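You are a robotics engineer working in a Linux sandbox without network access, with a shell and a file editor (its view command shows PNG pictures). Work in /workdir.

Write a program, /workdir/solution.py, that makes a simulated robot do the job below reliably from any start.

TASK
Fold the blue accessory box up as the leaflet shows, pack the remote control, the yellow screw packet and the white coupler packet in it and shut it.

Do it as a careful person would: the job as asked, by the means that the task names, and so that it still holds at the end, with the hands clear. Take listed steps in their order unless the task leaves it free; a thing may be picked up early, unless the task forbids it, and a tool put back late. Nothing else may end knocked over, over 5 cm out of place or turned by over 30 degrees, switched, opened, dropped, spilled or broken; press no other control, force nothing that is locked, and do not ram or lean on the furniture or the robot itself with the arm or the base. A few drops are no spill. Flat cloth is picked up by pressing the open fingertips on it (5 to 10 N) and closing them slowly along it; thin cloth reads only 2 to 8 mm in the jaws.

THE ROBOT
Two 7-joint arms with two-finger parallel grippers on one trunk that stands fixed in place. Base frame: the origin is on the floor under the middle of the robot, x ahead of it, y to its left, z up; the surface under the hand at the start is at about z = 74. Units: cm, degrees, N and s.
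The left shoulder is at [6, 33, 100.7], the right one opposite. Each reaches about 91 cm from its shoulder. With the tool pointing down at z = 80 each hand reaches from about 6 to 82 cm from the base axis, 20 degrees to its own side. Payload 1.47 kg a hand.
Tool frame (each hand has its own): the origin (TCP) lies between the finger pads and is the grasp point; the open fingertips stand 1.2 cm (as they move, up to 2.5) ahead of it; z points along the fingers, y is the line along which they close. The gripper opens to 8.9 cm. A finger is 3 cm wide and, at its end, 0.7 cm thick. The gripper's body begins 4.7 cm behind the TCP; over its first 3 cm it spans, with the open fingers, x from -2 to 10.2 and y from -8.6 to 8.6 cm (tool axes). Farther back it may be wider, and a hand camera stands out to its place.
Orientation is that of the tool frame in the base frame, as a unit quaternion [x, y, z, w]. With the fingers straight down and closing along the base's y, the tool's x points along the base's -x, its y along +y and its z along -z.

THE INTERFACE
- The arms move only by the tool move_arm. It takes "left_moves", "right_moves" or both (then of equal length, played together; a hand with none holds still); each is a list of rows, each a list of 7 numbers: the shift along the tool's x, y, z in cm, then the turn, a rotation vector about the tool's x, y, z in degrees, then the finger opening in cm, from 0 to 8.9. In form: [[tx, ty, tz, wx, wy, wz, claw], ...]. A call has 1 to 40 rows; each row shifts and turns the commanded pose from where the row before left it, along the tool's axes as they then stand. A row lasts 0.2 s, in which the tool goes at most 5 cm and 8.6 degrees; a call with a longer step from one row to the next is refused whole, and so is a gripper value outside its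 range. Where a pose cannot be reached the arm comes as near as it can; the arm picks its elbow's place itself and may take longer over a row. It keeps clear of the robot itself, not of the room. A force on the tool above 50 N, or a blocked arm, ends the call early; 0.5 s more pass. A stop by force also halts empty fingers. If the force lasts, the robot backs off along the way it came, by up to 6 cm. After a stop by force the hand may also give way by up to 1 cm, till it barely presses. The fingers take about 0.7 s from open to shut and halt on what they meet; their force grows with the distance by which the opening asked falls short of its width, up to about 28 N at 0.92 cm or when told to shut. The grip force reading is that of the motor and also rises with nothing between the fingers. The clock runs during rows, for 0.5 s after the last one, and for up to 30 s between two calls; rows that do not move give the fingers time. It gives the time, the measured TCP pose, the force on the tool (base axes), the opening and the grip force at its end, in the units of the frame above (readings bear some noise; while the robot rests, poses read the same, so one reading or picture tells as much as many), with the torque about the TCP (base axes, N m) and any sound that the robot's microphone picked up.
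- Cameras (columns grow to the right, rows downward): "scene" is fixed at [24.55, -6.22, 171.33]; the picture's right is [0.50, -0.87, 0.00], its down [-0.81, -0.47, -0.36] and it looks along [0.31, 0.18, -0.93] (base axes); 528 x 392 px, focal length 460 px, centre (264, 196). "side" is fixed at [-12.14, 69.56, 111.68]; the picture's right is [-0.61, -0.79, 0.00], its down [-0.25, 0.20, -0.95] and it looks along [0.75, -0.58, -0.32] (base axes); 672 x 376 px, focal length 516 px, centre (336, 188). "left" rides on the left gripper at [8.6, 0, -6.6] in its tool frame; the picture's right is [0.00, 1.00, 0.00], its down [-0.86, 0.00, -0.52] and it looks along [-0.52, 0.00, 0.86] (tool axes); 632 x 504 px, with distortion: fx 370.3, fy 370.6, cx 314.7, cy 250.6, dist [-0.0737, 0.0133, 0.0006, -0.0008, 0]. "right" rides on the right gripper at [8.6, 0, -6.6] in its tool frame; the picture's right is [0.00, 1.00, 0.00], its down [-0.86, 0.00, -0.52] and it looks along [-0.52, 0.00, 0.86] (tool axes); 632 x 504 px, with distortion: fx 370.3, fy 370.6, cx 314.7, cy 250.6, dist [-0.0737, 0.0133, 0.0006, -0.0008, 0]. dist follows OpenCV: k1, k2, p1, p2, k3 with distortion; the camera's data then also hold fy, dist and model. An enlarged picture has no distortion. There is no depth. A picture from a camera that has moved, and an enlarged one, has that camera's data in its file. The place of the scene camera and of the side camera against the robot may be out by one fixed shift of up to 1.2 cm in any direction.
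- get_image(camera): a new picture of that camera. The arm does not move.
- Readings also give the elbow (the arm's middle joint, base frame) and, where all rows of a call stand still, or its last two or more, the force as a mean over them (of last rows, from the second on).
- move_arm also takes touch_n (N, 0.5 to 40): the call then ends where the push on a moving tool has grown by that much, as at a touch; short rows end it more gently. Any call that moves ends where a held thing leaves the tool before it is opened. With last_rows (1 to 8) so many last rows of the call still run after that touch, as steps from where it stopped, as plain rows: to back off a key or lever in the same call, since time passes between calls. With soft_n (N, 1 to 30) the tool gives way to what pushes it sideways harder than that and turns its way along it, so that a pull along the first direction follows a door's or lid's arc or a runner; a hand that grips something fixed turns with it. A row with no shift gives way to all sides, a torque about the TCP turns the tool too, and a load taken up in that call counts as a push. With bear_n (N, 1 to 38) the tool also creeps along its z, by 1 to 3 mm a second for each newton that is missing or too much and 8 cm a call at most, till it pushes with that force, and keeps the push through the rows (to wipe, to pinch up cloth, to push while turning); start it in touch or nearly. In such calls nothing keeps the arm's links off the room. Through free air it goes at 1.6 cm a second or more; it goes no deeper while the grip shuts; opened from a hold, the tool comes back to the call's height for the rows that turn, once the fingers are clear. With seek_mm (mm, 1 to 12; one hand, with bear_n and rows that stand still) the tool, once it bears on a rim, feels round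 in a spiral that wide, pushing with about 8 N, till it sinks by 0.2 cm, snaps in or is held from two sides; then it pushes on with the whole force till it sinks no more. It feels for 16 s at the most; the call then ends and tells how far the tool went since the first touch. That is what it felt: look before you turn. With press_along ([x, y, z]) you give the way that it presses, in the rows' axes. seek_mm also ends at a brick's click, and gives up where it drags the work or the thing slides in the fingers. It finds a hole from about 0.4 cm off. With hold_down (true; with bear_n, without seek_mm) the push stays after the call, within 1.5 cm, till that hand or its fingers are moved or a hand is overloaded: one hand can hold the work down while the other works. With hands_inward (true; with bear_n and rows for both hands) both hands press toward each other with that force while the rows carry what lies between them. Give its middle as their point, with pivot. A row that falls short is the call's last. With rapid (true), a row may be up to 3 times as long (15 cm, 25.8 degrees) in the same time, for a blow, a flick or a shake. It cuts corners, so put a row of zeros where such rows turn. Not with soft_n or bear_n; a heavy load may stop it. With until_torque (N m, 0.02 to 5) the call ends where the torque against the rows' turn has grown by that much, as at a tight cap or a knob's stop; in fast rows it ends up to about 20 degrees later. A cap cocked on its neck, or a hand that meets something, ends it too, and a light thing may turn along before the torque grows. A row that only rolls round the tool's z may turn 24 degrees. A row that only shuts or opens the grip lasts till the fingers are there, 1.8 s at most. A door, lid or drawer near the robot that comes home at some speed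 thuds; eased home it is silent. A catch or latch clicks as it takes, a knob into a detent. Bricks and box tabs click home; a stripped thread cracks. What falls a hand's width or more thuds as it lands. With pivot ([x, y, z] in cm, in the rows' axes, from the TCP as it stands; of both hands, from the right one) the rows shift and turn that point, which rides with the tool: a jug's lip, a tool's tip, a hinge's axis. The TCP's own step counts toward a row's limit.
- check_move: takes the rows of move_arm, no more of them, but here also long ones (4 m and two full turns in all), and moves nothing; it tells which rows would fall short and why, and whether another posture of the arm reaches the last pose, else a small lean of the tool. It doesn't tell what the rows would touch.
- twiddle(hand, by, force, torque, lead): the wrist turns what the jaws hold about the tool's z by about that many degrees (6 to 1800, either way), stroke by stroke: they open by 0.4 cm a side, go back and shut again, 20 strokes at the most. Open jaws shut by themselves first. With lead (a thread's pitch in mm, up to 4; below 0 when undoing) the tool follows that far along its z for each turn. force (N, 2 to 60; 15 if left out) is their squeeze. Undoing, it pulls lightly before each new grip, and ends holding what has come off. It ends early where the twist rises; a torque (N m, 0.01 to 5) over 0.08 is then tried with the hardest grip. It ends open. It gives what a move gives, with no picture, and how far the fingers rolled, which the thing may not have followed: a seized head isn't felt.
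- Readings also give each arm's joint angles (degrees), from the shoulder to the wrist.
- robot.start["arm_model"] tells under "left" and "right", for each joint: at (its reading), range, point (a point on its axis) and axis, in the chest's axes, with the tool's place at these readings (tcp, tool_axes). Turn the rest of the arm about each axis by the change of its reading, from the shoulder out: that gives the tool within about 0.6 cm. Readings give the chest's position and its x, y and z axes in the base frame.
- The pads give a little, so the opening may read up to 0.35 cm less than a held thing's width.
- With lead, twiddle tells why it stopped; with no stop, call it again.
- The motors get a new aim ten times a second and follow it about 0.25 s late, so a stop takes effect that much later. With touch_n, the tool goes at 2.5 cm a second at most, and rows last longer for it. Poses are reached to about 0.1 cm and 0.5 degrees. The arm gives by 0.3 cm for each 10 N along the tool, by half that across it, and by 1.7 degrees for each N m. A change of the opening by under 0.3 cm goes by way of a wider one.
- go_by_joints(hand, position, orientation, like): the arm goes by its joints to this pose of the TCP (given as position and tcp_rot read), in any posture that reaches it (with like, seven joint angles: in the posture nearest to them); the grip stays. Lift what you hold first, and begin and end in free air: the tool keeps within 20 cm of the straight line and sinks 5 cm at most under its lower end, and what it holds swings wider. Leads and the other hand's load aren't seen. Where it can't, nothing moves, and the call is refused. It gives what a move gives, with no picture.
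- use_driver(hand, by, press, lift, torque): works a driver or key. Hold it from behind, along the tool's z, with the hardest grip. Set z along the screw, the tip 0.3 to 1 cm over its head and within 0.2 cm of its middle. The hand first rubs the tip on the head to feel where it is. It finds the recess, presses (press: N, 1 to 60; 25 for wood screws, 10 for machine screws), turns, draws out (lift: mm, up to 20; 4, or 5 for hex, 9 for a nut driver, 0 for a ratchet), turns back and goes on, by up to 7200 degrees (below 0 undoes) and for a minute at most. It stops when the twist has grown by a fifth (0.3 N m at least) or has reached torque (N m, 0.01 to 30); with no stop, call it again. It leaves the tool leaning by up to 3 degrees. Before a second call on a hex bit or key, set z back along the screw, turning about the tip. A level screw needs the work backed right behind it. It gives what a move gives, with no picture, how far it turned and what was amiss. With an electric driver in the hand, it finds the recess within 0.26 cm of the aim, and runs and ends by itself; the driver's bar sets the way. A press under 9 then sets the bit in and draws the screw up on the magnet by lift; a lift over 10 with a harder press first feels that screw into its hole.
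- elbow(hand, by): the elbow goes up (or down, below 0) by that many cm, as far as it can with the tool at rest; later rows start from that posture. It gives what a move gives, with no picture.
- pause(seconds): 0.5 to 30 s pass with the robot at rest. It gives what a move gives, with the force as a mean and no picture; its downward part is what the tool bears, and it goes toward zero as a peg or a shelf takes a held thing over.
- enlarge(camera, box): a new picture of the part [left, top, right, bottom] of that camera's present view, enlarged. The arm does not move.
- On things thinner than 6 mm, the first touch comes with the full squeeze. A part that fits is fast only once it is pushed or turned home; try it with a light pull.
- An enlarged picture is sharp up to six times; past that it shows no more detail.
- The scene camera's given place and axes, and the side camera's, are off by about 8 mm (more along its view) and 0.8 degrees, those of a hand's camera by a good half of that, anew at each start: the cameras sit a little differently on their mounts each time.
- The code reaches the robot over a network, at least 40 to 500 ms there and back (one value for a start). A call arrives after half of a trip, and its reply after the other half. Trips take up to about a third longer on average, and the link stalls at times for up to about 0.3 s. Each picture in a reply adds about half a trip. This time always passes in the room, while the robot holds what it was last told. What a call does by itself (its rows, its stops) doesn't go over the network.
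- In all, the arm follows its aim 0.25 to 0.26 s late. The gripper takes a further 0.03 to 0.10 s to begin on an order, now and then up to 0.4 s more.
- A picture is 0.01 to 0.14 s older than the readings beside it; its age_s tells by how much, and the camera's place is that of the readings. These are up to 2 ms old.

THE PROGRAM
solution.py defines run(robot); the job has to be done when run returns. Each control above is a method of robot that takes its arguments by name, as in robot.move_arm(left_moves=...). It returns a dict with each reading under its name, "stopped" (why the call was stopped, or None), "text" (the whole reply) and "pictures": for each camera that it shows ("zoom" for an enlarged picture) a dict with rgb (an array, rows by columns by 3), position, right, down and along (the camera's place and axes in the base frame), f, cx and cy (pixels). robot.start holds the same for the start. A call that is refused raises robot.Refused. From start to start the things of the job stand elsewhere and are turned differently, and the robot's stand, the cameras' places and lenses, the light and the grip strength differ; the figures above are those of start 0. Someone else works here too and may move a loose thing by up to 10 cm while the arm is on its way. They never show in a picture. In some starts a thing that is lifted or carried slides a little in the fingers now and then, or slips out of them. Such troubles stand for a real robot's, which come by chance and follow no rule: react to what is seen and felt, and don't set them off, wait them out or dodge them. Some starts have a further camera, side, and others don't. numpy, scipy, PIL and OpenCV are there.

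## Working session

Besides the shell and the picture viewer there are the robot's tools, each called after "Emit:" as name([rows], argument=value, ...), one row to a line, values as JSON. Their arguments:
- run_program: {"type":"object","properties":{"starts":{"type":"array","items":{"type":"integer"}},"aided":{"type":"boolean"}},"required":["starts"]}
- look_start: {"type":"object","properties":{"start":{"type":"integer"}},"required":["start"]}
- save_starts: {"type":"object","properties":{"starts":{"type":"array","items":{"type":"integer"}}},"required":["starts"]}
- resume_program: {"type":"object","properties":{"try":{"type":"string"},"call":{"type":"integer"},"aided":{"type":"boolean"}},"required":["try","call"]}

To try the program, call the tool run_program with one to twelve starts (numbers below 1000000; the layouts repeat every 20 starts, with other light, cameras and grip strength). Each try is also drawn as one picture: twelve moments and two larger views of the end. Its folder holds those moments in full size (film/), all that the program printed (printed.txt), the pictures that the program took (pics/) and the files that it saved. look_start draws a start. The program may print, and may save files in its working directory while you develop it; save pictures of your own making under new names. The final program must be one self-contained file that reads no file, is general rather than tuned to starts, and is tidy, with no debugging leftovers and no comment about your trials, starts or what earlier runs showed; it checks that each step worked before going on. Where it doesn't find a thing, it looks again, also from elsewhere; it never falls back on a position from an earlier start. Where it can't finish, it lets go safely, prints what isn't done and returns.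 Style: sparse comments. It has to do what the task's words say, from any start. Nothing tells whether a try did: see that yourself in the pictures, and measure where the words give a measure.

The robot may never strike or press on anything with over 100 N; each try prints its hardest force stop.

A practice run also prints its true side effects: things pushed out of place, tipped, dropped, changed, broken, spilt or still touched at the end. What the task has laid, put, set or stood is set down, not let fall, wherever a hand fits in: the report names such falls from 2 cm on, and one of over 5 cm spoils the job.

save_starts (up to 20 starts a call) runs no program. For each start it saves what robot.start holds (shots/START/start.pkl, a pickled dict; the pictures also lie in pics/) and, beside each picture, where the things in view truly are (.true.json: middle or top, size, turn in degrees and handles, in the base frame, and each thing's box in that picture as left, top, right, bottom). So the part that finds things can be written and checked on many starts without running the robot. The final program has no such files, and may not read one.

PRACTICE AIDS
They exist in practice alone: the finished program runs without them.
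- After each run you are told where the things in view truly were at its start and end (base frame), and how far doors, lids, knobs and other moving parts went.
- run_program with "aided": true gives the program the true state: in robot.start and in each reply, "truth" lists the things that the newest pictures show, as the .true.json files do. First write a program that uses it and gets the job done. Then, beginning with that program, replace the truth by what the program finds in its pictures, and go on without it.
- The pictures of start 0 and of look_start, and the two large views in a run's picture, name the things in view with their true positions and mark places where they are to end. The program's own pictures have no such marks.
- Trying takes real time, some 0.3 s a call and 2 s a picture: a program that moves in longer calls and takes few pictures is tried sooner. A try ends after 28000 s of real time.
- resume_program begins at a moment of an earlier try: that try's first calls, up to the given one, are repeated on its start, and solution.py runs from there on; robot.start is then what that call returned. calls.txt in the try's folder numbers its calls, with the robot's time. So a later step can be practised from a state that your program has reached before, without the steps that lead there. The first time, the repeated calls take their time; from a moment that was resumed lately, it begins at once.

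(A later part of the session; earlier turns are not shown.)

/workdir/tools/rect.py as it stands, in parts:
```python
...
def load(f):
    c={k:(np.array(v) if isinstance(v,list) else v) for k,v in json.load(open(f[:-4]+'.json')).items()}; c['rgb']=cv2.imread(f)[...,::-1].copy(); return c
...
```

```bash
cd /workdir; cat dev.py; cat solution.py; cat tools/fake.py; ls tools runs; ls runs/023_start0
```

```text
import sys, cv2, pickle; sys.path.insert(0,'/workdir')
from main import *
import main
np.set_printoptions(precision=2, suppress=True, linewidth=200)
def project(c,P):
    d=np.asarray(P,float)-c['position']; z=d@c['along']; return np.array([c['cx']+c['f']*(d@c['right'])/z,c['cy']+c['f']*(d@c['down'])/z])
class Spy:
    def __init__(s,r): s.r=r; s.start=r.start; s.n=0; s.log=[('start',{},{a:b for a,b in r.start.items() if a not in('pictures','truth')})]; s.Refused=r.Refused
    def __getattr__(s,k):
        f=getattr(s.r,k)
        def g(**kw):
            s.n+=1; o=f(**kw)
            if k!='get_image' and k!='enlarge': s.log.append((k,kw,{a:b for a,b in o.items() if a not in('pictures','truth')})); pickle.dump(s.log,open('log.pkl','wb'))
            if k in('move_arm','go_by_joints','elbow'):
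                e=[l for l in o['text'].split('\n') if not l.startswith(('stops so far','t:','left_','right_','chest','left joints','right joints'))]
                if e: print('   >>',s.n,' '.join(e).replace('out of reach, approached as far as the arm can','short').replace('; the commanded pose is now the measured one','').replace('the arm would','')[:170])
            return o
        return g
def key(n): return ''.join(w[0] for w in n[19:].split())
class Dev(Job):
    cams={}
    def __init__(s,robot,n0=0):
        r=Spy(robot); r.n=n0; super().__init__(r)
    def truth(s,cam='scene'):
        r=s.robot.get_image(camera=cam); s.cams[cam]=r['pictures'][cam]; s.tr={t['name']:t for t in r.get('truth') or []}; return s.tr
    def locate(s,*a,**k):
        b=s.truth().get('blue accessory box') or s.truth('side').get('blue accessory box')
        s.origin=np.array([*b['centre'][:2],74.0]); s.axes=rot(Z,b['yaw']+90)
    def ang(s,cam='scene'):
        T=s.truth(cam); o=' '.join(f"{key(n)}={t['now']:.0f}" for n,t in T.items() if 'now' in t and abs(t['now'])>1.5)
        b=T.get('blue accessory box')
        if b: o+=f" box{(s.axes.T@(b['centre']-s.origin)).round(1)} y{b['yaw']+90-np.degrees(np.arctan2(s.axes[1,0],s.axes[0,0])):.0f} t{b['tilt']}"
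        return o
    def note(s,tag,h=None,look=True):
        o=f'[{s.robot.n}] {tag}:'
        for k in ([h] if h else HAND): o+=f' {HAND[k][0]}{s.at(k,True)[:3]} F{s.force(k).round(1)} g{s.opening(k):.1f}'
        print(o, s.ang() if look else '')
    def zoom(s,name,cam,P=(0,0,5),r=14):
        if cam not in s.cams: s.truth(cam)
        c=s.cams[cam]; P=s.origin+s.axes@np.array(P,float); q=project(c,P); k=c['f']*r/np.linalg.norm(P-c['position']); H,W=c['rgb'].shape[:2]
        z=s.robot.enlarge(camera=cam,box=[int(x) for x in(max(0,q[0]-k*W/H),max(0,q[1]-k),min(W,q[0]+k*W/H),min(H,q[1]+k))])
        cv2.imwrite(name+'.png',z['pictures']['zoom']['rgb'][...,::-1])
    def snap(s,name,cam):
        s.truth(cam); cv2.imwrite(name+'.png',s.cams[cam]['rgb'][...,::-1])
import sys; sys.path.insert(0,'/workdir')
from dev import *
def run(robot):
    j=Dev(robot); j.origin=np.array([0,0,82.])
    def probe(s,a,b):
        j.free({s:a}); j.sync(s); j.go({s:b},step=1.5); j.sync(s); j.free({s:a}); j.sync(s); j.free({s:a})
    P=pose
    j.free({1:P([43,15,0],360,gap=8),-1:P([30,-15,10],-90)})
    probe(-1,P([25,-5,0],-90),P([25,25,0],-90))
    probe(-1,P([43,-10,0],-90),P([43,15,0],-90))
    probe(-1,P([43,-10,0],-90,(0,-30)),P([43,15,0],-90,(0,-30)))
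    probe(-1,P([60,-10,0],-90),P([45,14,0],-90))
    probe(-1,P([25,-5,12],-90),P([25,25,12],-90))
    j.free({1:P([45,35,5],450),-1:P([30,-15,10],-90)})
    probe(-1,P([25,0,0],-90),P([0,0,0],-90))
    probe(-1,P([25,10,0],-90,(-35,0)),P([10,10,0],-90,(-35,0)))
    j.free({-1:P([43,10,0],0,gap=8)})
    probe(1,P([43,32,0],450),P([43,10,0],450))
    probe(1,P([28,25,0],450),P([28,-10,0],450))
    probe(1,P([28,25,0],450),P([10,30,0],450))
    probe(1,P([28,25,0],270),P([10,30,0],270))
    probe(1,P([43,32,0],180,(0,45)),P([43,10,0],180,(0,45)))
    probe(1,P([43,32,0],180),P([43,10,0],180))
    j.free({-1:P([43,-20,5],-90)})
    probe(1,P([40,25,12],180,(0,90)),P([40,-5,12],180,(0,90)))
    probe(1,P([60,20,0],180),P([85,20,0],180))
# dry run of solution.py on an ideal robot: catches crashes and over-long rows
import sys,pickle,runpy,copy,numpy as np
from scipy.spatial.transform import Rotation as Rot
class Refused(Exception): pass
class Fake:
    Refused=Refused
    def __init__(s,n):
        import json
        s.start=pickle.load(open(f'/workdir/shots/{n}/start.pkl','rb')); s.s=dict(s.start); s.s['text']=''; s.s['stopped']=None
        t=json.load(open(f'/workdir/shots/{n}/pics/000_scene.true.json')); s.s['truth']=t if isinstance(t,list) else t['things']; s.t=0
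    def move_arm(s,left_moves=None,right_moves=None,**k):
        s.s=dict(s.s)
        for h,rows in(('left',left_moves),('right',right_moves)):
            if not rows: continue
            p=np.array(s.s[h+'_position'],float); R=Rot.from_quat(s.s[h+'_tcp_rot'])
            assert len(rows)<=40
            for r in rows:
                assert np.linalg.norm(r[:3])<=5 and np.linalg.norm(r[3:6])<=8.6 and 0<=r[6]<=8.9,(h,r)
                p=p+R.apply(r[:3]); R=R*Rot.from_rotvec(r[3:6],degrees=True)
            s.s[h+'_position']=p; s.s[h+'_tcp_rot']=R.as_quat(); s.s[h+'_finger_gap']=rows[-1][6]
        s.t+=0.5+0.2*len(left_moves or right_moves)
        return s.s
    def get_image(s,camera): return s.s
    def pause(s,seconds): return s.s
    def enlarge(s,camera,box): return dict(pictures=dict(zoom=dict(rgb=np.zeros((4,4,3),np.uint8))))
if __name__=='__main__':
    import os,io,contextlib; os.chdir('/tmp'); f=Fake(int(sys.argv[1]) if len(sys.argv)>1 else 0)
    with contextlib.redirect_stdout(io.StringIO()): runpy.run_path('/workdir/solution.py')['run'](f)
    print('dry ok',round(f.t))
runs:
002_start0
003_start4
004_start0
005_start0
006_start0
007_start0
008_start0
009_start0
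010_start0
011_start0
012_start0
013_start0
014_start0
015_start0
016_start0
017_start0
018_start0
019_start0
020_start0
021_start0
022_start0
023_start0

tools:
fake.py
mont.py
rect.py
calls.txt
film
film.png
log.pkl
pics
printed.txt
solution.py
```

View /workdir/start0/pics/000_scene.png

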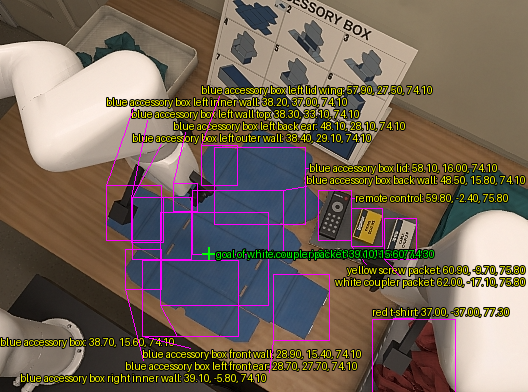

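```bash
cd /workdir; ls pics | head -50; cat shots/0/pics/000_scene.true.json | python3 -c "
import json,sys
t=json.load(sys.stdin); t=t if isinstance(t,list) else t['things']
for x in t: print(x)
"; python3 -c "
import pickle
s=pickle.load(open('shots/0/start.pkl','rb')); print(s['arm_model']); print(s.keys())"
```

```text
m.png
mont_left.png
mont_right.png
mont_scene.png
{'name': 'blue accessory box', 'centre': [38.7, 15.6, 74.1], 'size': [19.6, 12.3, 0.3], 'yaw': -89.0, 'tilt': 0, 'foot_top_z': [74.0, 74.3], 'box': [160, 212, 268, 305]}
{'name': 'remote control', 'centre': [59.8, -2.4, 75.8], 'size': [4.0, 11.0, 1.6], 'yaw': -82.0, 'tilt': 0, 'foot_top_z': [75.0, 76.6], 'box': [318, 190, 351, 240]}
{'name': 'blue accessory box inside', 'top': [39.1, 15.6, 74.3], 'size': [15.2, 9.6], 'yaw': -89.0}
{'name': 'yellow screw packet', 'centre': [60.9, -9.7, 75.8], 'size': [4.6, 7.0, 1.6], 'yaw': -82.0, 'tilt': 0, 'foot_top_z': [75.0, 76.6], 'box': [351, 208, 382, 246]}
{'name': 'white coupler packet', 'centre': [62.0, -17.1, 75.8], 'size': [4.2, 8.4, 1.7], 'yaw': -82.0, 'tilt': 0, 'foot_top_z': [75.0, 76.7], 'box': [384, 218, 416, 259]}
{'name': 'blue accessory box left outer wall', 'centre': [38.4, 29.1, 74.1], 'moves': 'turns', 'axis': [1.0, 0.02, 0.0], 'pivot': [38.5, 25.5, 74.1], 'now': 0.0, 'shut_open': [90.0, 0.0], 'box': [132, 197, 191, 259]}
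{'name': 'blue accessory box back wall', 'centre': [48.5, 15.8, 74.1], 'moves': 'turns', 'axis': [0.02, -1.0, 0.0], 'pivot': [44.8, 15.7, 74.1], 'now': -0.0, 'shut_open': [90.0, 0.0], 'box': [192, 190, 283, 254]}
{'name': 'blue accessory box left back ear', 'centre': [48.1, 28.1, 74.1], 'handles': [[47.6, 30.3, 74.1]], 'moves': 'turns', 'axis': [1.0, 0.02, 0.0], 'pivot': [48.3, 25.3, 74.1], 'now': 0.0, 'shut_open': [90.0, 0.0], 'box': [173, 183, 197, 211]}
{'name': 'blue accessory box left wall top', 'centre': [38.3, 33.1, 74.1], 'moves': 'turns', 'axis': [1.0, 0.02, 0.0], 'pivot': [38.3, 32.7, 74.1], 'now': 0.0, 'shut_open': [90.0, 0.0], 'box': [131, 197, 163, 242]}
{'name': 'blue accessory box front wall', 'centre': [28.9, 15.4, 74.1], 'moves': 'turns', 'axis': [-0.02, 1.0, 0.0], 'pivot': [32.5, 15.5, 74.1], 'now': 0.0, 'shut_open': [90.0, 0.0], 'box': [142, 260, 238, 336]}
{'name': 'blue accessory box left front ear', 'centre': [28.7, 27.7, 74.1], 'handles': [[29.1, 29.9, 74.1]], 'moves': 'turns', 'axis': [1.0, 0.02, 0.0], 'pivot': [28.6, 24.9, 74.1], 'now': -0.0, 'shut_open': [90.0, 0.0], 'box': [125, 249, 161, 289]}
{'name': 'blue accessory box left inner wall', 'centre': [38.2, 37.0, 74.1], 'handles': [[38.2, 39.9, 74.1]], 'moves': 'turns', 'axis': [1.0, 0.02, 0.0], 'pivot': [38.3, 33.4, 74.1], 'now': 0.0, 'shut_open': [90.0, 0.0], 'box': [106, 185, 161, 240]}
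{'name': 'blue accessory box lid', 'centre': [58.1, 16.0, 74.1], 'moves': 'turns', 'axis': [0.02, -1.0, 0.0], 'pivot': [52.1, 15.9, 74.1], 'now': -0.0, 'shut_open': [90.0, 0.0], 'box': [214, 147, 305, 224]}
{'name': 'blue accessory box right inner wall', 'centre': [39.1, -5.8, 74.1], 'handles': [[39.2, -8.6, 74.1]], 'moves': 'turns', 'axis': [-1.0, -0.02, 0.0], 'pivot': [39.0, -2.2, 74.1], 'now': 0.0, 'shut_open': [90.0, 0.0], 'box': [273, 274, 329, 340]}
{'name': 'blue accessory box left lid wing', 'centre': [57.9, 27.5, 74.1], 'handles': [[59.0, 30.3, 74.1]], 'moves': 'turns', 'axis': [1.0, 0.02, 0.0], 'pivot': [57.8, 24.7, 74.1], 'now': 0.0, 'shut_open': [90.0, 0.0], 'box': [201, 145, 237, 185]}
{'name': 'red t-shirt', 'centre': [37.0, -37.0, 77.3], 'corners': [[29.9, -45.4, 76.9], [47.4, -45.8, 77.0], [50.9, -29.6, 75.3], [26.6, -26.0, 76.0]], 'top_z': 83.3, 'box': [372, 319, 455, 392]}
{'left': {'at': [70.77, -30.12, -41.39, 124.27, -19.7, 79.87, -142.92], 'range': [[-175.0, 175.0], [-116.0, 118.0], [-175.0, 175.0], [-3.0, 181.0], [-175.0, 175.0], [-95.0, 178.0], [-175.0, 175.0]], 'point': [[6.0, 33.0, 0.0], [6.0, 33.0, 0.0], [1.16, 46.88, 25.34], [5.56, 44.81, 27.32], [35.06, 25.8, 28.48], [35.06, 25.8, 28.48], [41.13, 21.22, 18.78]], 'axis': [[0.0, 0.0, -1.0], [0.9442, 0.3293, 0.0], [0.1653, -0.4739, -0.865], [0.5201, 0.787, -0.3318], [-0.7856, 0.5932, 0.1759], [0.6026, 0.798, 0.0], [0.0, -0.0001, 1.0]], 'slides': [False, False, False, False, False, False, False], 'tcp': [41.13, 21.22, 3.8], 'tool_axes': [[-1.0, -0.0003, 0.0], [-0.0003, 1.0, 0.0001], [0.0, 0.0001, -1.0]]}, 'right': {'at': [65.57, -20.76, -35.94, 116.43, -12.17, 80.84, -146.62], 'range': [[-175.0, 175.0], [-116.0, 118.0], [-175.0, 175.0], [-3.0, 181.0], [-175.0, 175.0], [-95.0, 178.0], [-175.0, 175.0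]], 'point': [[6.0, -33.0, 0.0], [6.0, -33.0, 0.0], [1.7, -42.46, 27.4], [6.15, -40.11, 28.9], [36.29, -22.19, 30.93], [36.29, -22.19, 30.93], [42.63, -18.01, 21.23]], 'axis': [[0.0, 0.0, 1.0], [-0.9105, 0.4135, 0.0], [-0.1466, -0.3227, 0.9351], [-0.5102, 0.8345, 0.2081], [0.8241, 0.5436, -0.1592], [-0.5506, 0.8348, 0.0], [0.0001, 0.0, -1.0]], 'slides': [False, False, False, False, False, False, False], 'tcp': [42.63, -18.01, 6.25], 'tool_axes': [[-1.0, -0.0004, -0.0001], [-0.0004, 1.0, 0.0], [0.0001, 0.0, -1.0]]}}
dict_keys(['stopped', 'text', 't', 'left_position', 'left_tcp_rot', 'left_ft_force', 'left_moment', 'left_finger_gap', 'left_finger_force', 'left_joint angles', 'left_elbow', 'right_position', 'right_tcp_rot', 'right_ft_force', 'right_moment', 'right_finger_gap', 'right_finger_force', 'right_joint angles', 'right_elbow', 'chest position', 'chest axes', 'pictures', 'arm_model'])
```

```bash
cd /workdir; cat > tools/arm.py <<'EOF'
import pickle,numpy as np
from scipy.spatial.transform import Rotation as Rot
AM=pickle.load(open('/workdir/shots/0/start.pkl','rb'))['arm_model']
CH=np.array([0,0,100.7])
def rodr(a,t):
    K=np.array([[0,-a[2],a[1]],[a[2],0,-a[0]],[-a[1],a[0],0]]); return np.eye(3)+np.sin(t)*K+(1-np.cos(t))*K@K
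M={h:dict(at=np.radians(m['at']),P=np.array(m['point']),A=np.array(m['axis'])/np.linalg.norm(m['axis'],axis=1)[:,None],tcp=np.array(m['tcp']),R=np.array(m['tool_axes']).T,rng=np.radians(m['range'])) for h,m in AM.items()}
def fk(h,q):
    m=M[h]; R=np.eye(3); t=np.zeros(3); P=[];A=[]
    for i in range(7):
        p=R@m['P'][i]+t; a=R@m['A'][i]; P.append(p+CH); A.append(a)
        D=rodr(a,q[i]-m['at'][i]); R=D@R; t=D@(t-p)+p
    return R@m['tcp']+t+CH,R@m['R'],np.array(P),np.array(A)
def jac(p,P,A): return np.vstack([np.cross(A,p-P).T,30*A.T])
def swivel(h,q):
    p,R,P,A=fk(h,q); S,E,W=P[0],P[3],P[5]; n=(W-S)/np.linalg.norm(W-S); e=E-S-n*(n@(E-S)); up=np.array([0,0,1.])-n*n[2]
    return np.degrees(np.arctan2(np.cross(up,e)@n,up@e))
if __name__=='__main__':
    np.set_printoptions(precision=1,suppress=True,linewidth=200)
    L=pickle.load(open('/workdir/runs/023_start0/log.pkl','rb')); prev={}
    for i,(k,kw,o) in enumerate(L):
        for h in('left','right'):
            q=np.radians(o[h+'_joint angles'])
            if h in prev and abs(q-prev[h]).max()<0.02: continue
            prev[h]=q; p,R,P,A=fk(h,q)
            print(i,h[0],np.array(o[h+'_position']),np.degrees(q),'err %.1f sw %.0f'%(np.linalg.norm(p-o[h+'_position']),swivel(h,q)))
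EOF
python3 tools/arm.py
```

```text
0 l [ 41.1  21.2 104.5] [  70.8  -30.1  -41.4  124.3  -19.7   79.9 -142.9] err 0.0 sw -27
0 r [ 42.6 -18.  106.9] [  65.6  -20.8  -35.9  116.4  -12.2   80.8 -146.6] err 0.1 sw 17
1 l [43.1 15.1 83.4] [ 48.1   1.7 -22.2 139.5   0.7  38.9  25. ] err 0.1 sw 1
1 r [ 30.  -15.   94.5] [ 16.3 -34.6  18.6 150.1  11.6  63.7 116.7] err 0.0 sw -14
2 r [25.  -5.  84.6] [ 21.1 -16.3  35.9 152.9  14.3  41.6 135.1] err 0.1 sw -10
3 r [24.9 25.1 84.3] [ 99.2  39.8 -35.4  89.2  25.5  59.3 146.6] err 0.0 sw -22
4 r [24.9 -5.2 84.5] [102.2 -20.2 -48.1 153.2 -22.2  42.6 162.3] err 0.0 sw 16
6 r [43.2 -9.8 84.4] [ 99.8  13.  -68.5 133.1  17.7  43.5 108.9] err 0.1 sw -12
7 l [43.2 16.1 83.2] [ 47.    1.1 -23.2 140.6   3.4  38.2  22.4] err 0.0 sw 0
7 r [43.1  6.1 84.2] [ 91.9  31.7 -51.5 109.8  32.2  52.9 115.4] err 0.0 sw -25
8 l [43.  15.1 83.4] [ 48.    1.6 -22.1 139.5   0.9  39.1  25.2] err 0.0 sw 1
8 r [42.9 -8.9 84.8] [101.2  13.3 -68.6 132.   16.5  44.7 110.6] err 0.0 sw -13
9 r [43.  -9.9 84.5] [100.7  12.4 -69.2 133.2  16.3  43.9 109.9] err 0.0 sw -12
10 r [ 43.  -11.1  84.1] [ 87.3   2.6 -65.8 142.3  54.   38.1  67.4] err 0.0 sw -2
11 l [43.4 17.6 83. ] [ 45.9   0.6 -24.5 141.8   5.3  37.1  20.3] err 0.0 sw 0
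11 r [44.  10.8 83.7] [ 88.5  30.2 -48.3 117.   77.1  42.5  79.9] err 0.0 sw -22
12 l [43.  15.  83.4] [ 48.    1.6 -22.1 139.5   0.9  39.1  25.2] err 0.0 sw 1
12 r [42.7 -8.4 85.1] [ 90.3   2.6 -64.7 140.5  50.8  37.3  73.4] err 0.0 sw -2
13 r [ 42.8 -11.1  84.2] [ 87.6   1.1 -65.7 143.   52.5  36.8  68.2] err 0.1 sw -1
14 r [60.1 -9.8 84.7] [ 68.4  47.1 -59.6  94.2  43.8  65.1  86.9] err 0.1 sw -40
15 l [42.8 15.4 83.2] [ 47.8   0.9 -22.3 140.7   1.1  38.1  24.3] err 0.1 sw 0
15 r [48.7  8.3 84.5] [ 57.1  31.9 -15.8  95.1  10.4  54.4 127.6] err 0.1 sw -8
16 l [43.  15.  83.4] [ 48.    1.6 -22.1 139.5   0.9  39.1  25.2] err 0.0 sw 1
16 r [59.7 -9.4 84.4] [ 40.1  31.  -19.3  97.4  11.9  53.6 106.3] err 0.0 sw -10
17 r [ 59.9 -10.   84.4] [ 39.2  31.1 -19.2  97.3  12.2  53.8 105. ] err 0.1 sw -10
18 r [25.  -5.2 96.6] [ 57.7 -26.1  -1.9 142.   -0.9  64.  146.1] err 0.0 sw 1
19 r [24.9 14.5 96.5] [ 61.1   8.    7.7 107.8  -1.1  64.3 158.8] err 0.1 sw 1
20 r [25.  -5.  96.4] [ 57.9 -25.5  -2.  142.1  -0.9  63.5 146.7] err 0.1 sw 1
22 l [45.  34.9 89.3] [ 30.9 -11.3 -33.2 140.2  -7.8  49.5  93.2] err 0.1 sw -7
22 r [ 29.9 -15.   94.3] [ 51.7 -34.  -13.5 150.8  -8.4  62.7 134.5] err 0.0 sw 10
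23 r [24.8  0.2 84.2] [ 60.1  -4.8   0.3 145.2   0.1  39.7 150.5] err 0.0 sw -0
24 r [ 0.1 -0.1 84.4] [ 57.8 -19.   43.9 153.6  19.7  42.  175.4] err 0.1 sw -14
25 r [25.1 -0.1 84.4] [ 35.5  -5.9  24.5 145.4   3.9  40.1 147. ] err 0.0 sw -3
27 r [23.7 10.1 84. ] [-21.7 -46.4 101.6 136.   19.8  30.6 159.1] err 0.1 sw -45
28 r [13.  10.1 84. ] [ -6.4 -45.7 100.1 135.2  15.2  40.1 174. ] err 0.0 sw -45
29 r [23.7 10.  84. ] [-21.6 -45.9 101.5 136.2  19.9  30.7 158.9] err 0.1 sw -45
31 r [43.  10.1 83.6] [-100.2  -32.2  144.6  102.2   22.8   52.9   34.6] err 0.1 sw -18
32 l [43.  32.  84.2] [ 32.1  -8.1 -31.  147.6  -6.3  39.4  96.1] err 0.0 sw -4
33 l [43.1 19.  84.2] [ 39.6  -2.2 -19.6 142.2   1.2  39.9 110.2] err 0.1 sw -1
33 r [43.3  8.9 83.3] [-100.7  -30.3  144.6  105.7   24.    50.    32.4] err 0.1 sw -17
34 l [43.  30.9 84.9] [ 35.1  -9.4 -31.6 147.2  -9.8  41.  100.3] err 0.0 sw -5
34 r [43.  10.1 83.5] [-100.2  -32.2  144.6  102.2   22.8   52.9   34.5] err 0.1 sw -18
35 l [43.1 32.  84.4] [ 34.5  -8.3 -33.3 147.   -7.4  40.2  97.1] err 0.0 sw -5
36 l [28.2 25.  84.4] [ 33.6 -40.1 -16.9 171.7 -14.6  48.2 120.3] err 0.0 sw -12
37 l [28.1 10.7 84.5] [ 47.7 -18.5  -2.7 157.9  -1.2  40.8 136. ] err 0.0 sw -1
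38 l [27.9 25.2 84.4] [ 33.3 -41.2 -17.  172.2 -14.7  48.7 120.5] err 0.1 sw -13
41 l [18.4 27.5 84.5] [  71.4 -115.7  -55.3  181.2  -55.   115.1  162.4] err 0.0 sw -105
42 l [28.2 24.9 84.4] [ 86.3 -87.2 -66.9 165.1 -66.9  93.4 162.6] err 0.1 sw -85
44 l [27.9 25.1 84.5] [ 89.5 -97.7 -67.5 164.9 -69.9 103.1 -14.9] err 0.0 sw -96
45 l [18.4 27.6 84.5] [  70.6 -115.6  -55.5  181.2  -54.8  114.9  -18.2] err 0.0 sw -105
46 l [28.1 24.9 84.3] [ 87.7 -91.  -67.5 164.9 -68.1  96.8 -16.3] err 0.0 sw -89
48 l [43.1 33.8 83.8] [  72.3  -99.5  -89.9  135.2  -56.3   76.2 -155.5] err 0.0 sw -99
49 l [44.4 15.5 83.6] [  93.4  -96.6  -97.8  142.1  -68.6   50.6 -133.4] err 0.0 sw -95
49 r [44.2  7.  83.3] [-101.6  -28.   143.6  109.8   26.4   46.7   28.9] err 0.1 sw -16
50 l [42.9 33.7 84. ] [  72.2  -95.5  -90.3  135.9  -54.    73.6 -156.7] err 0.0 sw -95
52 l [43.  32.  84.3] [  89.7  -67.4  -79.8  141.1  -67.8   78.7 -129.2] err 0.0 sw -70
53 l [43.5 15.5 84.3] [ 118.2  -62.1  -85.   134.   -65.1   72.  -107.8] err 0.0 sw -64
53 r [44.8  4.4 82.4] [-103.   -25.9  143.4  114.8   28.8   43.    25.7] err 0.0 sw -15
54 l [43.2 30.3 85.5] [  93.7  -65.8  -77.9  139.9  -66.9   81.1 -128.4] err 0.1 sw -68
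54 r [44.1  7.  83.2] [-101.   -28.5  143.3  109.4   25.9   47.2   29.9] err 0.1 sw -17
55 l [43.  32.  84.5] [  89.5  -67.8  -79.2  141.3  -68.2   79.1 -129.2] err 0.0 sw -70
56 r [ 43.2 -23.2  87.2] [-108.1   16.8  121.6  143.6  -15.9   45.   117.2] err 0.0 sw 15
57 l [39.9 27.5 94. ] [  63.  -109.7 -100.4  141.2  -24.4   65.9 -170. ] err 0.0 sw -107
58 l [40.  -2.5 94. ] [ 116.9 -103.7 -107.5  146.8  -48.2    5.1 -153.6] err 0.0 sw -101
59 l [40.  27.3 93.9] [  63.2 -110.4 -100.4  141.2  -25.2   65.8 -169.3] err 0.0 sw -108
61 l [60.1 20.  84.5] [ 136.3  -55.9 -104.4  101.8  -57.6   71.3 -132.2] err 0.1 sw -54
62 l [76.6 20.1 84.4] [ 175.5  -81.7  -92.9   28.5  -83.5   95.6 -155.8] err 0.1 sw -85
63 l [60.3 20.1 84.3] [ 134.5  -80.1  -85.7   99.9  -79.8   92.3 -125.2] err 0.0 sw -85
```

```bash
cd /workdir; cat > /tmp/ik1.py <<'EOF'
import sys; sys.path.insert(0,'/workdir/tools')
from arm import *
np.set_printoptions(precision=1,suppress=True,linewidth=200)
def ik(h,q,p,R,n=6):
    for _ in range(n):
        p0,R0,P,A=fk(h,q); e=np.r_[p-p0,30*Rot.from_matrix(R@R0.T).as_rotvec()]
        J=jac(p0,P,A); q=q+J.T@np.linalg.solve(J@J.T+0.5*np.eye(6),e); q=np.clip(q,M[h]['rng'][:,0],M[h]['rng'][:,1])
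    return q
L=pickle.load(open('/workdir/runs/023_start0/log.pkl','rb'))
for i in range(1,len(L)):
    k,kw,o=L[i]; b=L[i-1][2]
    for h in('left','right'):
        if h+'_moves' not in kw: continue
        q=np.radians(b[h+'_joint angles']); q0=q.copy(); p=np.array(b[h+'_position']); R=Rot.from_quat(b[h+'_tcp_rot']).as_matrix()
        for r in kw[h+'_moves']:
            p=p+R@r[:3]; R=R@Rot.from_rotvec(r[3:6],degrees=True).as_matrix(); q=ik(h,q,p,R)
        q1=np.radians(o[h+'_joint angles'])
        if abs(q1-q0).max()<0.02: continue
        print(i,h[0],len(kw[h+'_moves']),'pred',np.degrees(q),'real',np.degrees(q1),'d %.0f'%np.degrees(abs(q-q1).max()),'sw %.0f %.0f'%(swivel(h,q),swivel(h,q1)))
EOF
python3 /tmp/ik1.py | cut -c1-170
```

```text
1 l 35 pred [ 52.3   1.4 -26.3 139.6   1.   39.2  25.2] real [ 48.1   1.7 -22.2 139.5   0.7  38.9  25. ] d 4 sw 1 1
1 r 35 pred [ 17.8 -34.5  17.2 150.4  10.8  63.4 117.2] real [ 16.3 -34.6  18.6 150.1  11.6  63.7 116.7] d 1 sw -13 -14
2 r 6 pred [ 20.1 -16.4  36.9 152.9  14.9  41.4 134.7] real [ 21.1 -16.3  35.9 152.9  14.3  41.6 135.1] d 1 sw -10 -10
3 r 21 pred [ 46.7  38.7  32.5  89.4 -23.1  58.7 175. ] real [ 99.2  39.8 -35.4  89.2  25.5  59.3 146.6] d 68 sw 20 -22
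4 r 10 pred [105.2 -20.4 -51.  152.6 -23.4  43.  163.5] real [102.2 -20.2 -48.1 153.2 -22.2  42.6 162.3] d 3 sw 17 16
6 r 7 pred [103.7  14.1 -72.5 133.5  19.7  43.8 107.4] real [ 99.8  13.  -68.5 133.1  17.7  43.5 108.9] d 4 sw -14 -12
7 r 17 pred [ 87.4  43.2 -46.3  89.9  34.1  61.9 122.3] real [ 91.9  31.7 -51.5 109.8  32.2  52.9 115.4] d 20 sw -30 -25
8 r 6 pred [100.7  12.1 -69.4 133.6  16.6  43.3 109.5] real [101.2  13.3 -68.6 132.   16.5  44.7 110.6] d 2 sw -12 -13
9 r 2 pred [100.7  12.1 -69.3 133.6  16.6  43.3 109.5] real [100.7  12.4 -69.2 133.2  16.3  43.9 109.9] d 1 sw -12 -12
10 r 5 pred [ 90.6   2.2 -69.  142.5  53.2  37.8  68.2] real [ 87.3   2.6 -65.8 142.3  54.   38.1  67.4] d 3 sw -2 -2
11 r 17 pred [ 89.7  32.2 -47.3 113.   73.3  42.9  85.2] real [ 88.5  30.2 -48.3 117.   77.1  42.5  79.9] d 5 sw -23 -22
12 r 8 pred [ 88.9   2.4 -67.6 142.6  54.4  37.9  67. ] real [ 90.3   2.6 -64.7 140.5  50.8  37.3  73.4] d 6 sw -2 -2
13 r 2 pred [ 87.7   2.3 -66.4 142.6  54.3  37.8  67.1] real [ 87.6   1.1 -65.7 143.   52.5  36.8  68.2] d 2 sw -2 -1
14 r 6 pred [ 68.8  46.5 -59.2  95.   43.4  64.3  86.9] real [ 68.4  47.1 -59.6  94.2  43.8  65.1  86.9] d 1 sw -39 -40
15 r 19 pred [ 90.9  50.1 -57.1  87.5  44.3  67.2 115.4] real [ 57.1  31.9 -15.8  95.1  10.4  54.4 127.6] d 41 sw -41 -8
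16 r 8 pred [ 39.7  31.2 -19.8  97.   12.6  53.9 105.1] real [ 40.1  31.  -19.3  97.4  11.9  53.6 106.3] d 1 sw -10 -10
17 r 2 pred [ 39.3  31.2 -19.3  97.1  12.2  53.9 105.3] real [ 39.2  31.1 -19.2  97.3  12.2  53.8 105. ] d 0 sw -10 -10
18 r 12 pred [ 61.8 -26.1  -5.5 142.1  -2.6  63.9 147.7] real [ 57.7 -26.1  -1.9 142.   -0.9  64.  146.1] d 4 sw 3 1
19 r 21 pred [ 67.1  28.3   6.4  79.4  -3.2  72.5 163.7] real [ 61.1   8.    7.7 107.8  -1.1  64.3 158.8] d 28 sw 3 1
20 r 7 pred [ 55.2 -25.5   0.5 141.9   0.3  63.6 145.6] real [ 57.9 -25.5  -2.  142.1  -0.9  63.5 146.7] d 3 sw -0 1
22 l 13 pred [ 28.8 -10.9 -31.2 139.9  -7.5  49.8  93. ] real [ 30.9 -11.3 -33.2 140.2  -7.8  49.5  93.2] d 2 sw -6 -7
22 r 13 pred [ 50.5 -33.8 -12.4 150.4  -7.7  62.9 133.8] real [ 51.7 -34.  -13.5 150.8  -8.4  62.7 134.5] d 1 sw 9 10
23 r 7 pred [ 62.7  -5.1  -2.6 145.4  -0.2  39.9 150.3] real [ 60.1  -4.8   0.3 145.2   0.1  39.7 150.5] d 3 sw 0 -0
24 r 17 pred [ 66.2 -16.9  35.3 153.7  14.8  41.2 175. ] real [ 57.8 -19.   43.9 153.6  19.7  42.  175.4] d 9 sw -10 -14
25 r 9 pred [ 37.4  -5.8  22.8 145.3   3.5  40.1 147.4] real [ 35.5  -5.9  24.5 145.4   3.9  40.1 147. ] d 2 sw -2 -3
27 r 6 pred [ 72.4   9.4   7.5 132.7 -54.4  45.3 175. ] real [-21.7 -46.4 101.6 136.   19.8  30.6 159.1] d 94 sw 1 -45
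28 r 11 pred [ -0.9 -50.6  99.3 132.6  21.3  46.3 173.9] real [ -6.4 -45.7 100.1 135.2  15.2  40.1 174. ] d 6 sw -50 -45
29 r 5 pred [-22.3 -42.7 102.1 136.5  13.5  29.8 163.7] real [-21.6 -45.9 101.5 136.2  19.9  30.7 158.9] d 6 sw -42 -45
31 r 17 pred [-101.6  -31.5  146.4  102.6   21.5   52.5   35.3] real [-100.2  -32.2  144.6  102.2   22.8   52.9   34.6] d 2 sw -17 -18
32 l 3 pred [ 32.8  -8.3 -31.6 147.4  -6.4  39.7  96.3] real [ 32.1  -8.1 -31.  147.6  -6.3  39.4  96.1] d 1 sw -4 -4
33 l 15 pred [ 46.9   4.4 -15.1 134.1   1.7  41.7 120.6] real [ 39.6  -2.2 -19.6 142.2   1.2  39.9 110.2] d 10 sw 1 -1
34 l 5 pred [ 30.4  -8.3 -29.1 147.3  -6.2  40.1  96.3] real [ 35.1  -9.4 -31.6 147.2  -9.8  41.  100.3] d 5 sw -4 -5
35 l 2 pred [ 34.7  -8.7 -33.5 147.3  -7.4  40.2  97.1] real [ 34.5  -8.3 -33.3 147.   -7.4  40.2  97.1] d 0 sw -5 -5
36 l 6 pred [ 34.1 -40.4 -17.3 171.7 -15.1  48.4 120.8] real [ 33.6 -40.1 -16.9 171.7 -14.6  48.2 120.3] d 1 sw -13 -12
37 l 24 pred [ 58.9  12.1   4.1 123.7  -1.2  44.2 153.8] real [ 47.7 -18.5  -2.7 157.9  -1.2  40.8 136. ] d 34 sw -1 -1
38 l 6 pred [ 32.2 -40.5 -15.1 172.  -13.1  48.3 119.5] real [ 33.3 -41.2 -17.  172.2 -14.7  48.7 120.5] d 2 sw -11 -13
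41 l 13 pred [  34.4 -116.     2.   181.     1.8  127.8  124. ] real [  71.4 -115.7  -55.3  181.2  -55.   115.1  162.4] d 57 sw 154 -105
42 l 4 pred [ 90.6 -98.7 -67.7 164.7 -70.7 104.2 166. ] real [ 86.3 -87.2 -66.9 165.1 -66.9  93.4 162.6] d 12 sw -98 -85
44 l 24 pred [  96.2 -111.1  -67.5  163.9  -74.2  116.6  -10.5] real [ 89.5 -97.7 -67.5 164.9 -69.9 103.1 -14.9] d 13 sw -111 -96
45 l 13 pred [  39.9 -116.    -2.5  181.    -2.2  127.8  -49.6] real [  70.6 -115.6  -55.5  181.2  -54.8  114.9  -18.2] d 53 sw -149 -105
46 l 4 pred [ 90.4 -98.2 -67.7 164.7 -70.5 103.7 -14.2] real [ 87.7 -91.  -67.5 164.9 -68.1  96.8 -16.3] d 7 sw -97 -89
48 l 18 pred [  73.3 -116.   -85.1  134.1  -66.    89.7 -149.2] real [  72.3  -99.5  -89.9  135.2  -56.3   76.2 -155.5] d 17 sw -116 -99
49 l 15 pred [ 100.1  -97.9  -95.4  142.6  -75.5   53.7 -124.5] real [  93.4  -96.6  -97.8  142.1  -68.6   50.6 -133.4] d 9 sw -97 -95
50 l 7 pred [  72.2  -95.3  -91.1  135.7  -53.7   73.  -157.4] real [  72.2  -95.5  -90.3  135.9  -54.    73.6 -156.7] d 1 sw -95 -95
52 l 7 pred [  89.7  -67.7  -79.6  141.1  -67.9   79.  -129.4] real [  89.7  -67.4  -79.8  141.1  -67.8   78.7 -129.2] d 0 sw -70 -70
53 l 15 pred [ 130.9  -59.6  -87.6  128.6  -64.1   73.3 -103.7] real [ 118.2  -62.1  -85.   134.   -65.1   72.  -107.8] d 13 sw -62 -64
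54 l 6 pred [  89.4  -66.9  -79.5  141.2  -67.4   78.4 -129.6] real [  93.7  -65.8  -77.9  139.9  -66.9   81.1 -128.4] d 4 sw -69 -68
55 l 2 pred [  89.7  -68.1  -79.4  141.1  -68.1   79.5 -129.2] real [  89.5  -67.8  -79.2  141.3  -68.2   79.1 -129.2] d 0 sw -70 -70
56 r 13 pred [-106.    17.8  119.5  143.3  -17.1   45.7  118.2] real [-108.1   16.8  121.6  143.6  -15.9   45.   117.2] d 2 sw 16 15
57 l 13 pred [  62.3 -116.  -100.   140.5  -30.1   68.7 -165.4] real [  63.  -109.7 -100.4  141.2  -24.4   65.9 -170. ] d 6 sw -114 -107
58 l 21 pred [ 117.  -103.8 -107.4  146.7  -47.8    5.2 -154. ] real [ 116.9 -103.7 -107.5  146.8  -48.2    5.1 -153.6] d 0 sw -102 -101
59 l 10 pred [  63.1 -110.6 -100.2  141.   -25.2   66.2 -169.3] real [  63.2 -110.4 -100.4  141.2  -25.2   65.8 -169.3] d 0 sw -108 -108
61 l 13 pred [ 136.   -55.9 -104.3  102.1  -57.6   71.1 -131.7] real [ 136.3  -55.9 -104.4  101.8  -57.6   71.3 -132.2] d 1 sw -54 -54
62 l 17 pred [ 175.  -102.6 -167.9   -3.   -14.5  108.3 -170. ] real [ 175.5  -81.7  -92.9   28.5  -83.5   95.6 -155.8] d 75 sw 168 -85
63 l 6 pred [ 134.3  -79.5  -86.   100.1  -79.    92.  -124.9] real [ 134.5  -80.1  -85.7   99.9  -79.8   92.3 -125.2] d 1 sw -84 -85
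```

```bash
cd /workdir; cat >> tools/arm.py <<'EOF'
EOF
python3 - <<'EOF'
import re
s=open('/workdir/tools/arm.py').read()
s=s[:s.index("if __name__")]+'''
def ik(h,q,p,R,n=3):
    for _ in range(n):
        p0,R0,P,A=fk(h,q); e=np.r_[p-p0,30*Rot.from_matrix(R@R0.T).as_rotvec()]
        J=jac(p0,P,A); Ji=J.T@np.linalg.inv(J@J.T+0.5*np.eye(6)); q=q+Ji@e+(np.eye(7)-Ji@J)@(M[h]['at']-q)*0.003
        q=np.clip(q,M[h]['rng'][:,0],M[h]['rng'][:,1])
    return q
def seg(a,b,r,n,name): return [(a+(b-a)*t,r,name) for t in np.linspace(0,1,n)]
def spheres(h,q,gap):
    p,R,P,A=fk(h,q); S,E,W=P[0],P[3],P[5]; foot=W+A[4]*((E-W)@A[4]); top=p+R[:,2]*((W-p)@R[:,2]); T=lambda x,y,z:p+R@[x,y,z]
    o=seg(S-[0,0,27],S,6.3,5,'base')+seg(S,P[2],5.2,8,'upper')+seg(E-A[3]*3,E+A[3]*3,5.2,2,'elbow')+seg(E,foot,4.6,2,'elbow')+seg(foot,W,4.4,10,'fore')
    o+=seg(W-A[5]*2,W+A[5]*2,4.6,2,'wrist')+seg(top-R[:,2]*1.5,T(0,0,-15),4.2,4,'wrist')+[(T(8.6,0,-7.8),2.5,'cam'),(T(5,0,-10),2,'cam')]
    t=2.44-1.24*(gap/8.9)**2
    for s in(1,-1):
        o+=[(T(0,s*1.4,-8.6),3.9,'body'),(T(0,s*1.4,-12),3.9,'body'),(T(0,s*(gap/2+.2),t-1.3),1.4,'finger'),(T(0,s*(gap/2+1.4),t-5.5),1.9,'finger'),(T(0,s*(gap*.38+3.3),-7),2,'knuckle')]
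    return np.array([x[0] for x in o]),np.array([x[1] for x in o]),[x[2] for x in o]
def clear(a,b):
    D=np.linalg.norm(a[0][:,None]-b[0][None],axis=2)-a[1][:,None]-b[1][None]; i,j=np.unravel_index(D.argmin(),D.shape); return D[i,j],a[2][i],b[2][j]
if __name__=='__main__':
    L=pickle.load(open(sys.argv[1] if (sys:=__import__('sys')).argv[1:] else '/workdir/runs/023_start0/log.pkl','rb'))
    for i,(k,kw,o) in enumerate(L):
        c=clear(*[spheres(h,np.radians(o[h+'_joint angles']),o[h+'_finger_gap']) for h in('left','right')])
        if c[0]<5: print(i,'%.1f L %s R %s'%c,'meet' if 'other arm' in o['text'] else '',np.round(o['left_ft_force']),np.round(o['right_ft_force']))
'''
s=s.replace("import pickle,numpy","import sys,pickle,numpy").replace("sys.argv[1] if (sys:=__import__('sys')).argv[1:]","sys.argv[1] if sys.argv[1:]")
open('/workdir/tools/arm.py','w').write(s)
EOF
python3 tools/arm.py; ls runs/02[0-2]*/log.pkl; python3 tools/arm.py runs/022_start0/log.pkl
```

```text
3 0.3 L fore R wrist  [-1. -0. -0.] [0. 0. 0.]
7 -0.9 L knuckle R body meet [ 2. 20. -1.] [ -3. -20.   2.]
11 -0.6 L finger R finger  [ 6. 46. -3.] [ -7. -47.   3.]
15 -1.0 L knuckle R knuckle meet [-6.  6.  0.] [ 6. -6. -0.]
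19 -0.2 L fore R wrist meet [ 1.  1. -1.] [-0.  0. -0.]
33 -0.9 L body R knuckle meet [ 3. 21. -2.] [ -3. -21.   3.]
37 -0.6 L wrist R wrist meet [1. 0. 0.] [-0.  0.  0.]
49 0.8 L finger R finger meet [-0.  0.  0.] [ 1. -0.  1.]
53 -0.5 L knuckle R knuckle meet [ 2. 41.  4.] [ -2. -41.  -4.]ls: cannot access 'runs/02[0-2]*/log.pkl': No such file or directory
Traceback (most recent call last):
  File "/workdir/tools/arm.py", line 37, in <module>
    L=pickle.load(open(sys.argv[1] if sys.argv[1:] else '/workdir/runs/023_start0/log.pkl','rb'))
                  ~~~~^^^^^^^^^^^^^^^^^^^^^^^^^^^^^^^^^^^^^^^^^^^^^^^^^^^^^^^^^^^^^^^^^^^^^^^^^^
FileNotFoundError: [Errno 2] No such file or directory: 'runs/022_start0/log.pkl'
```

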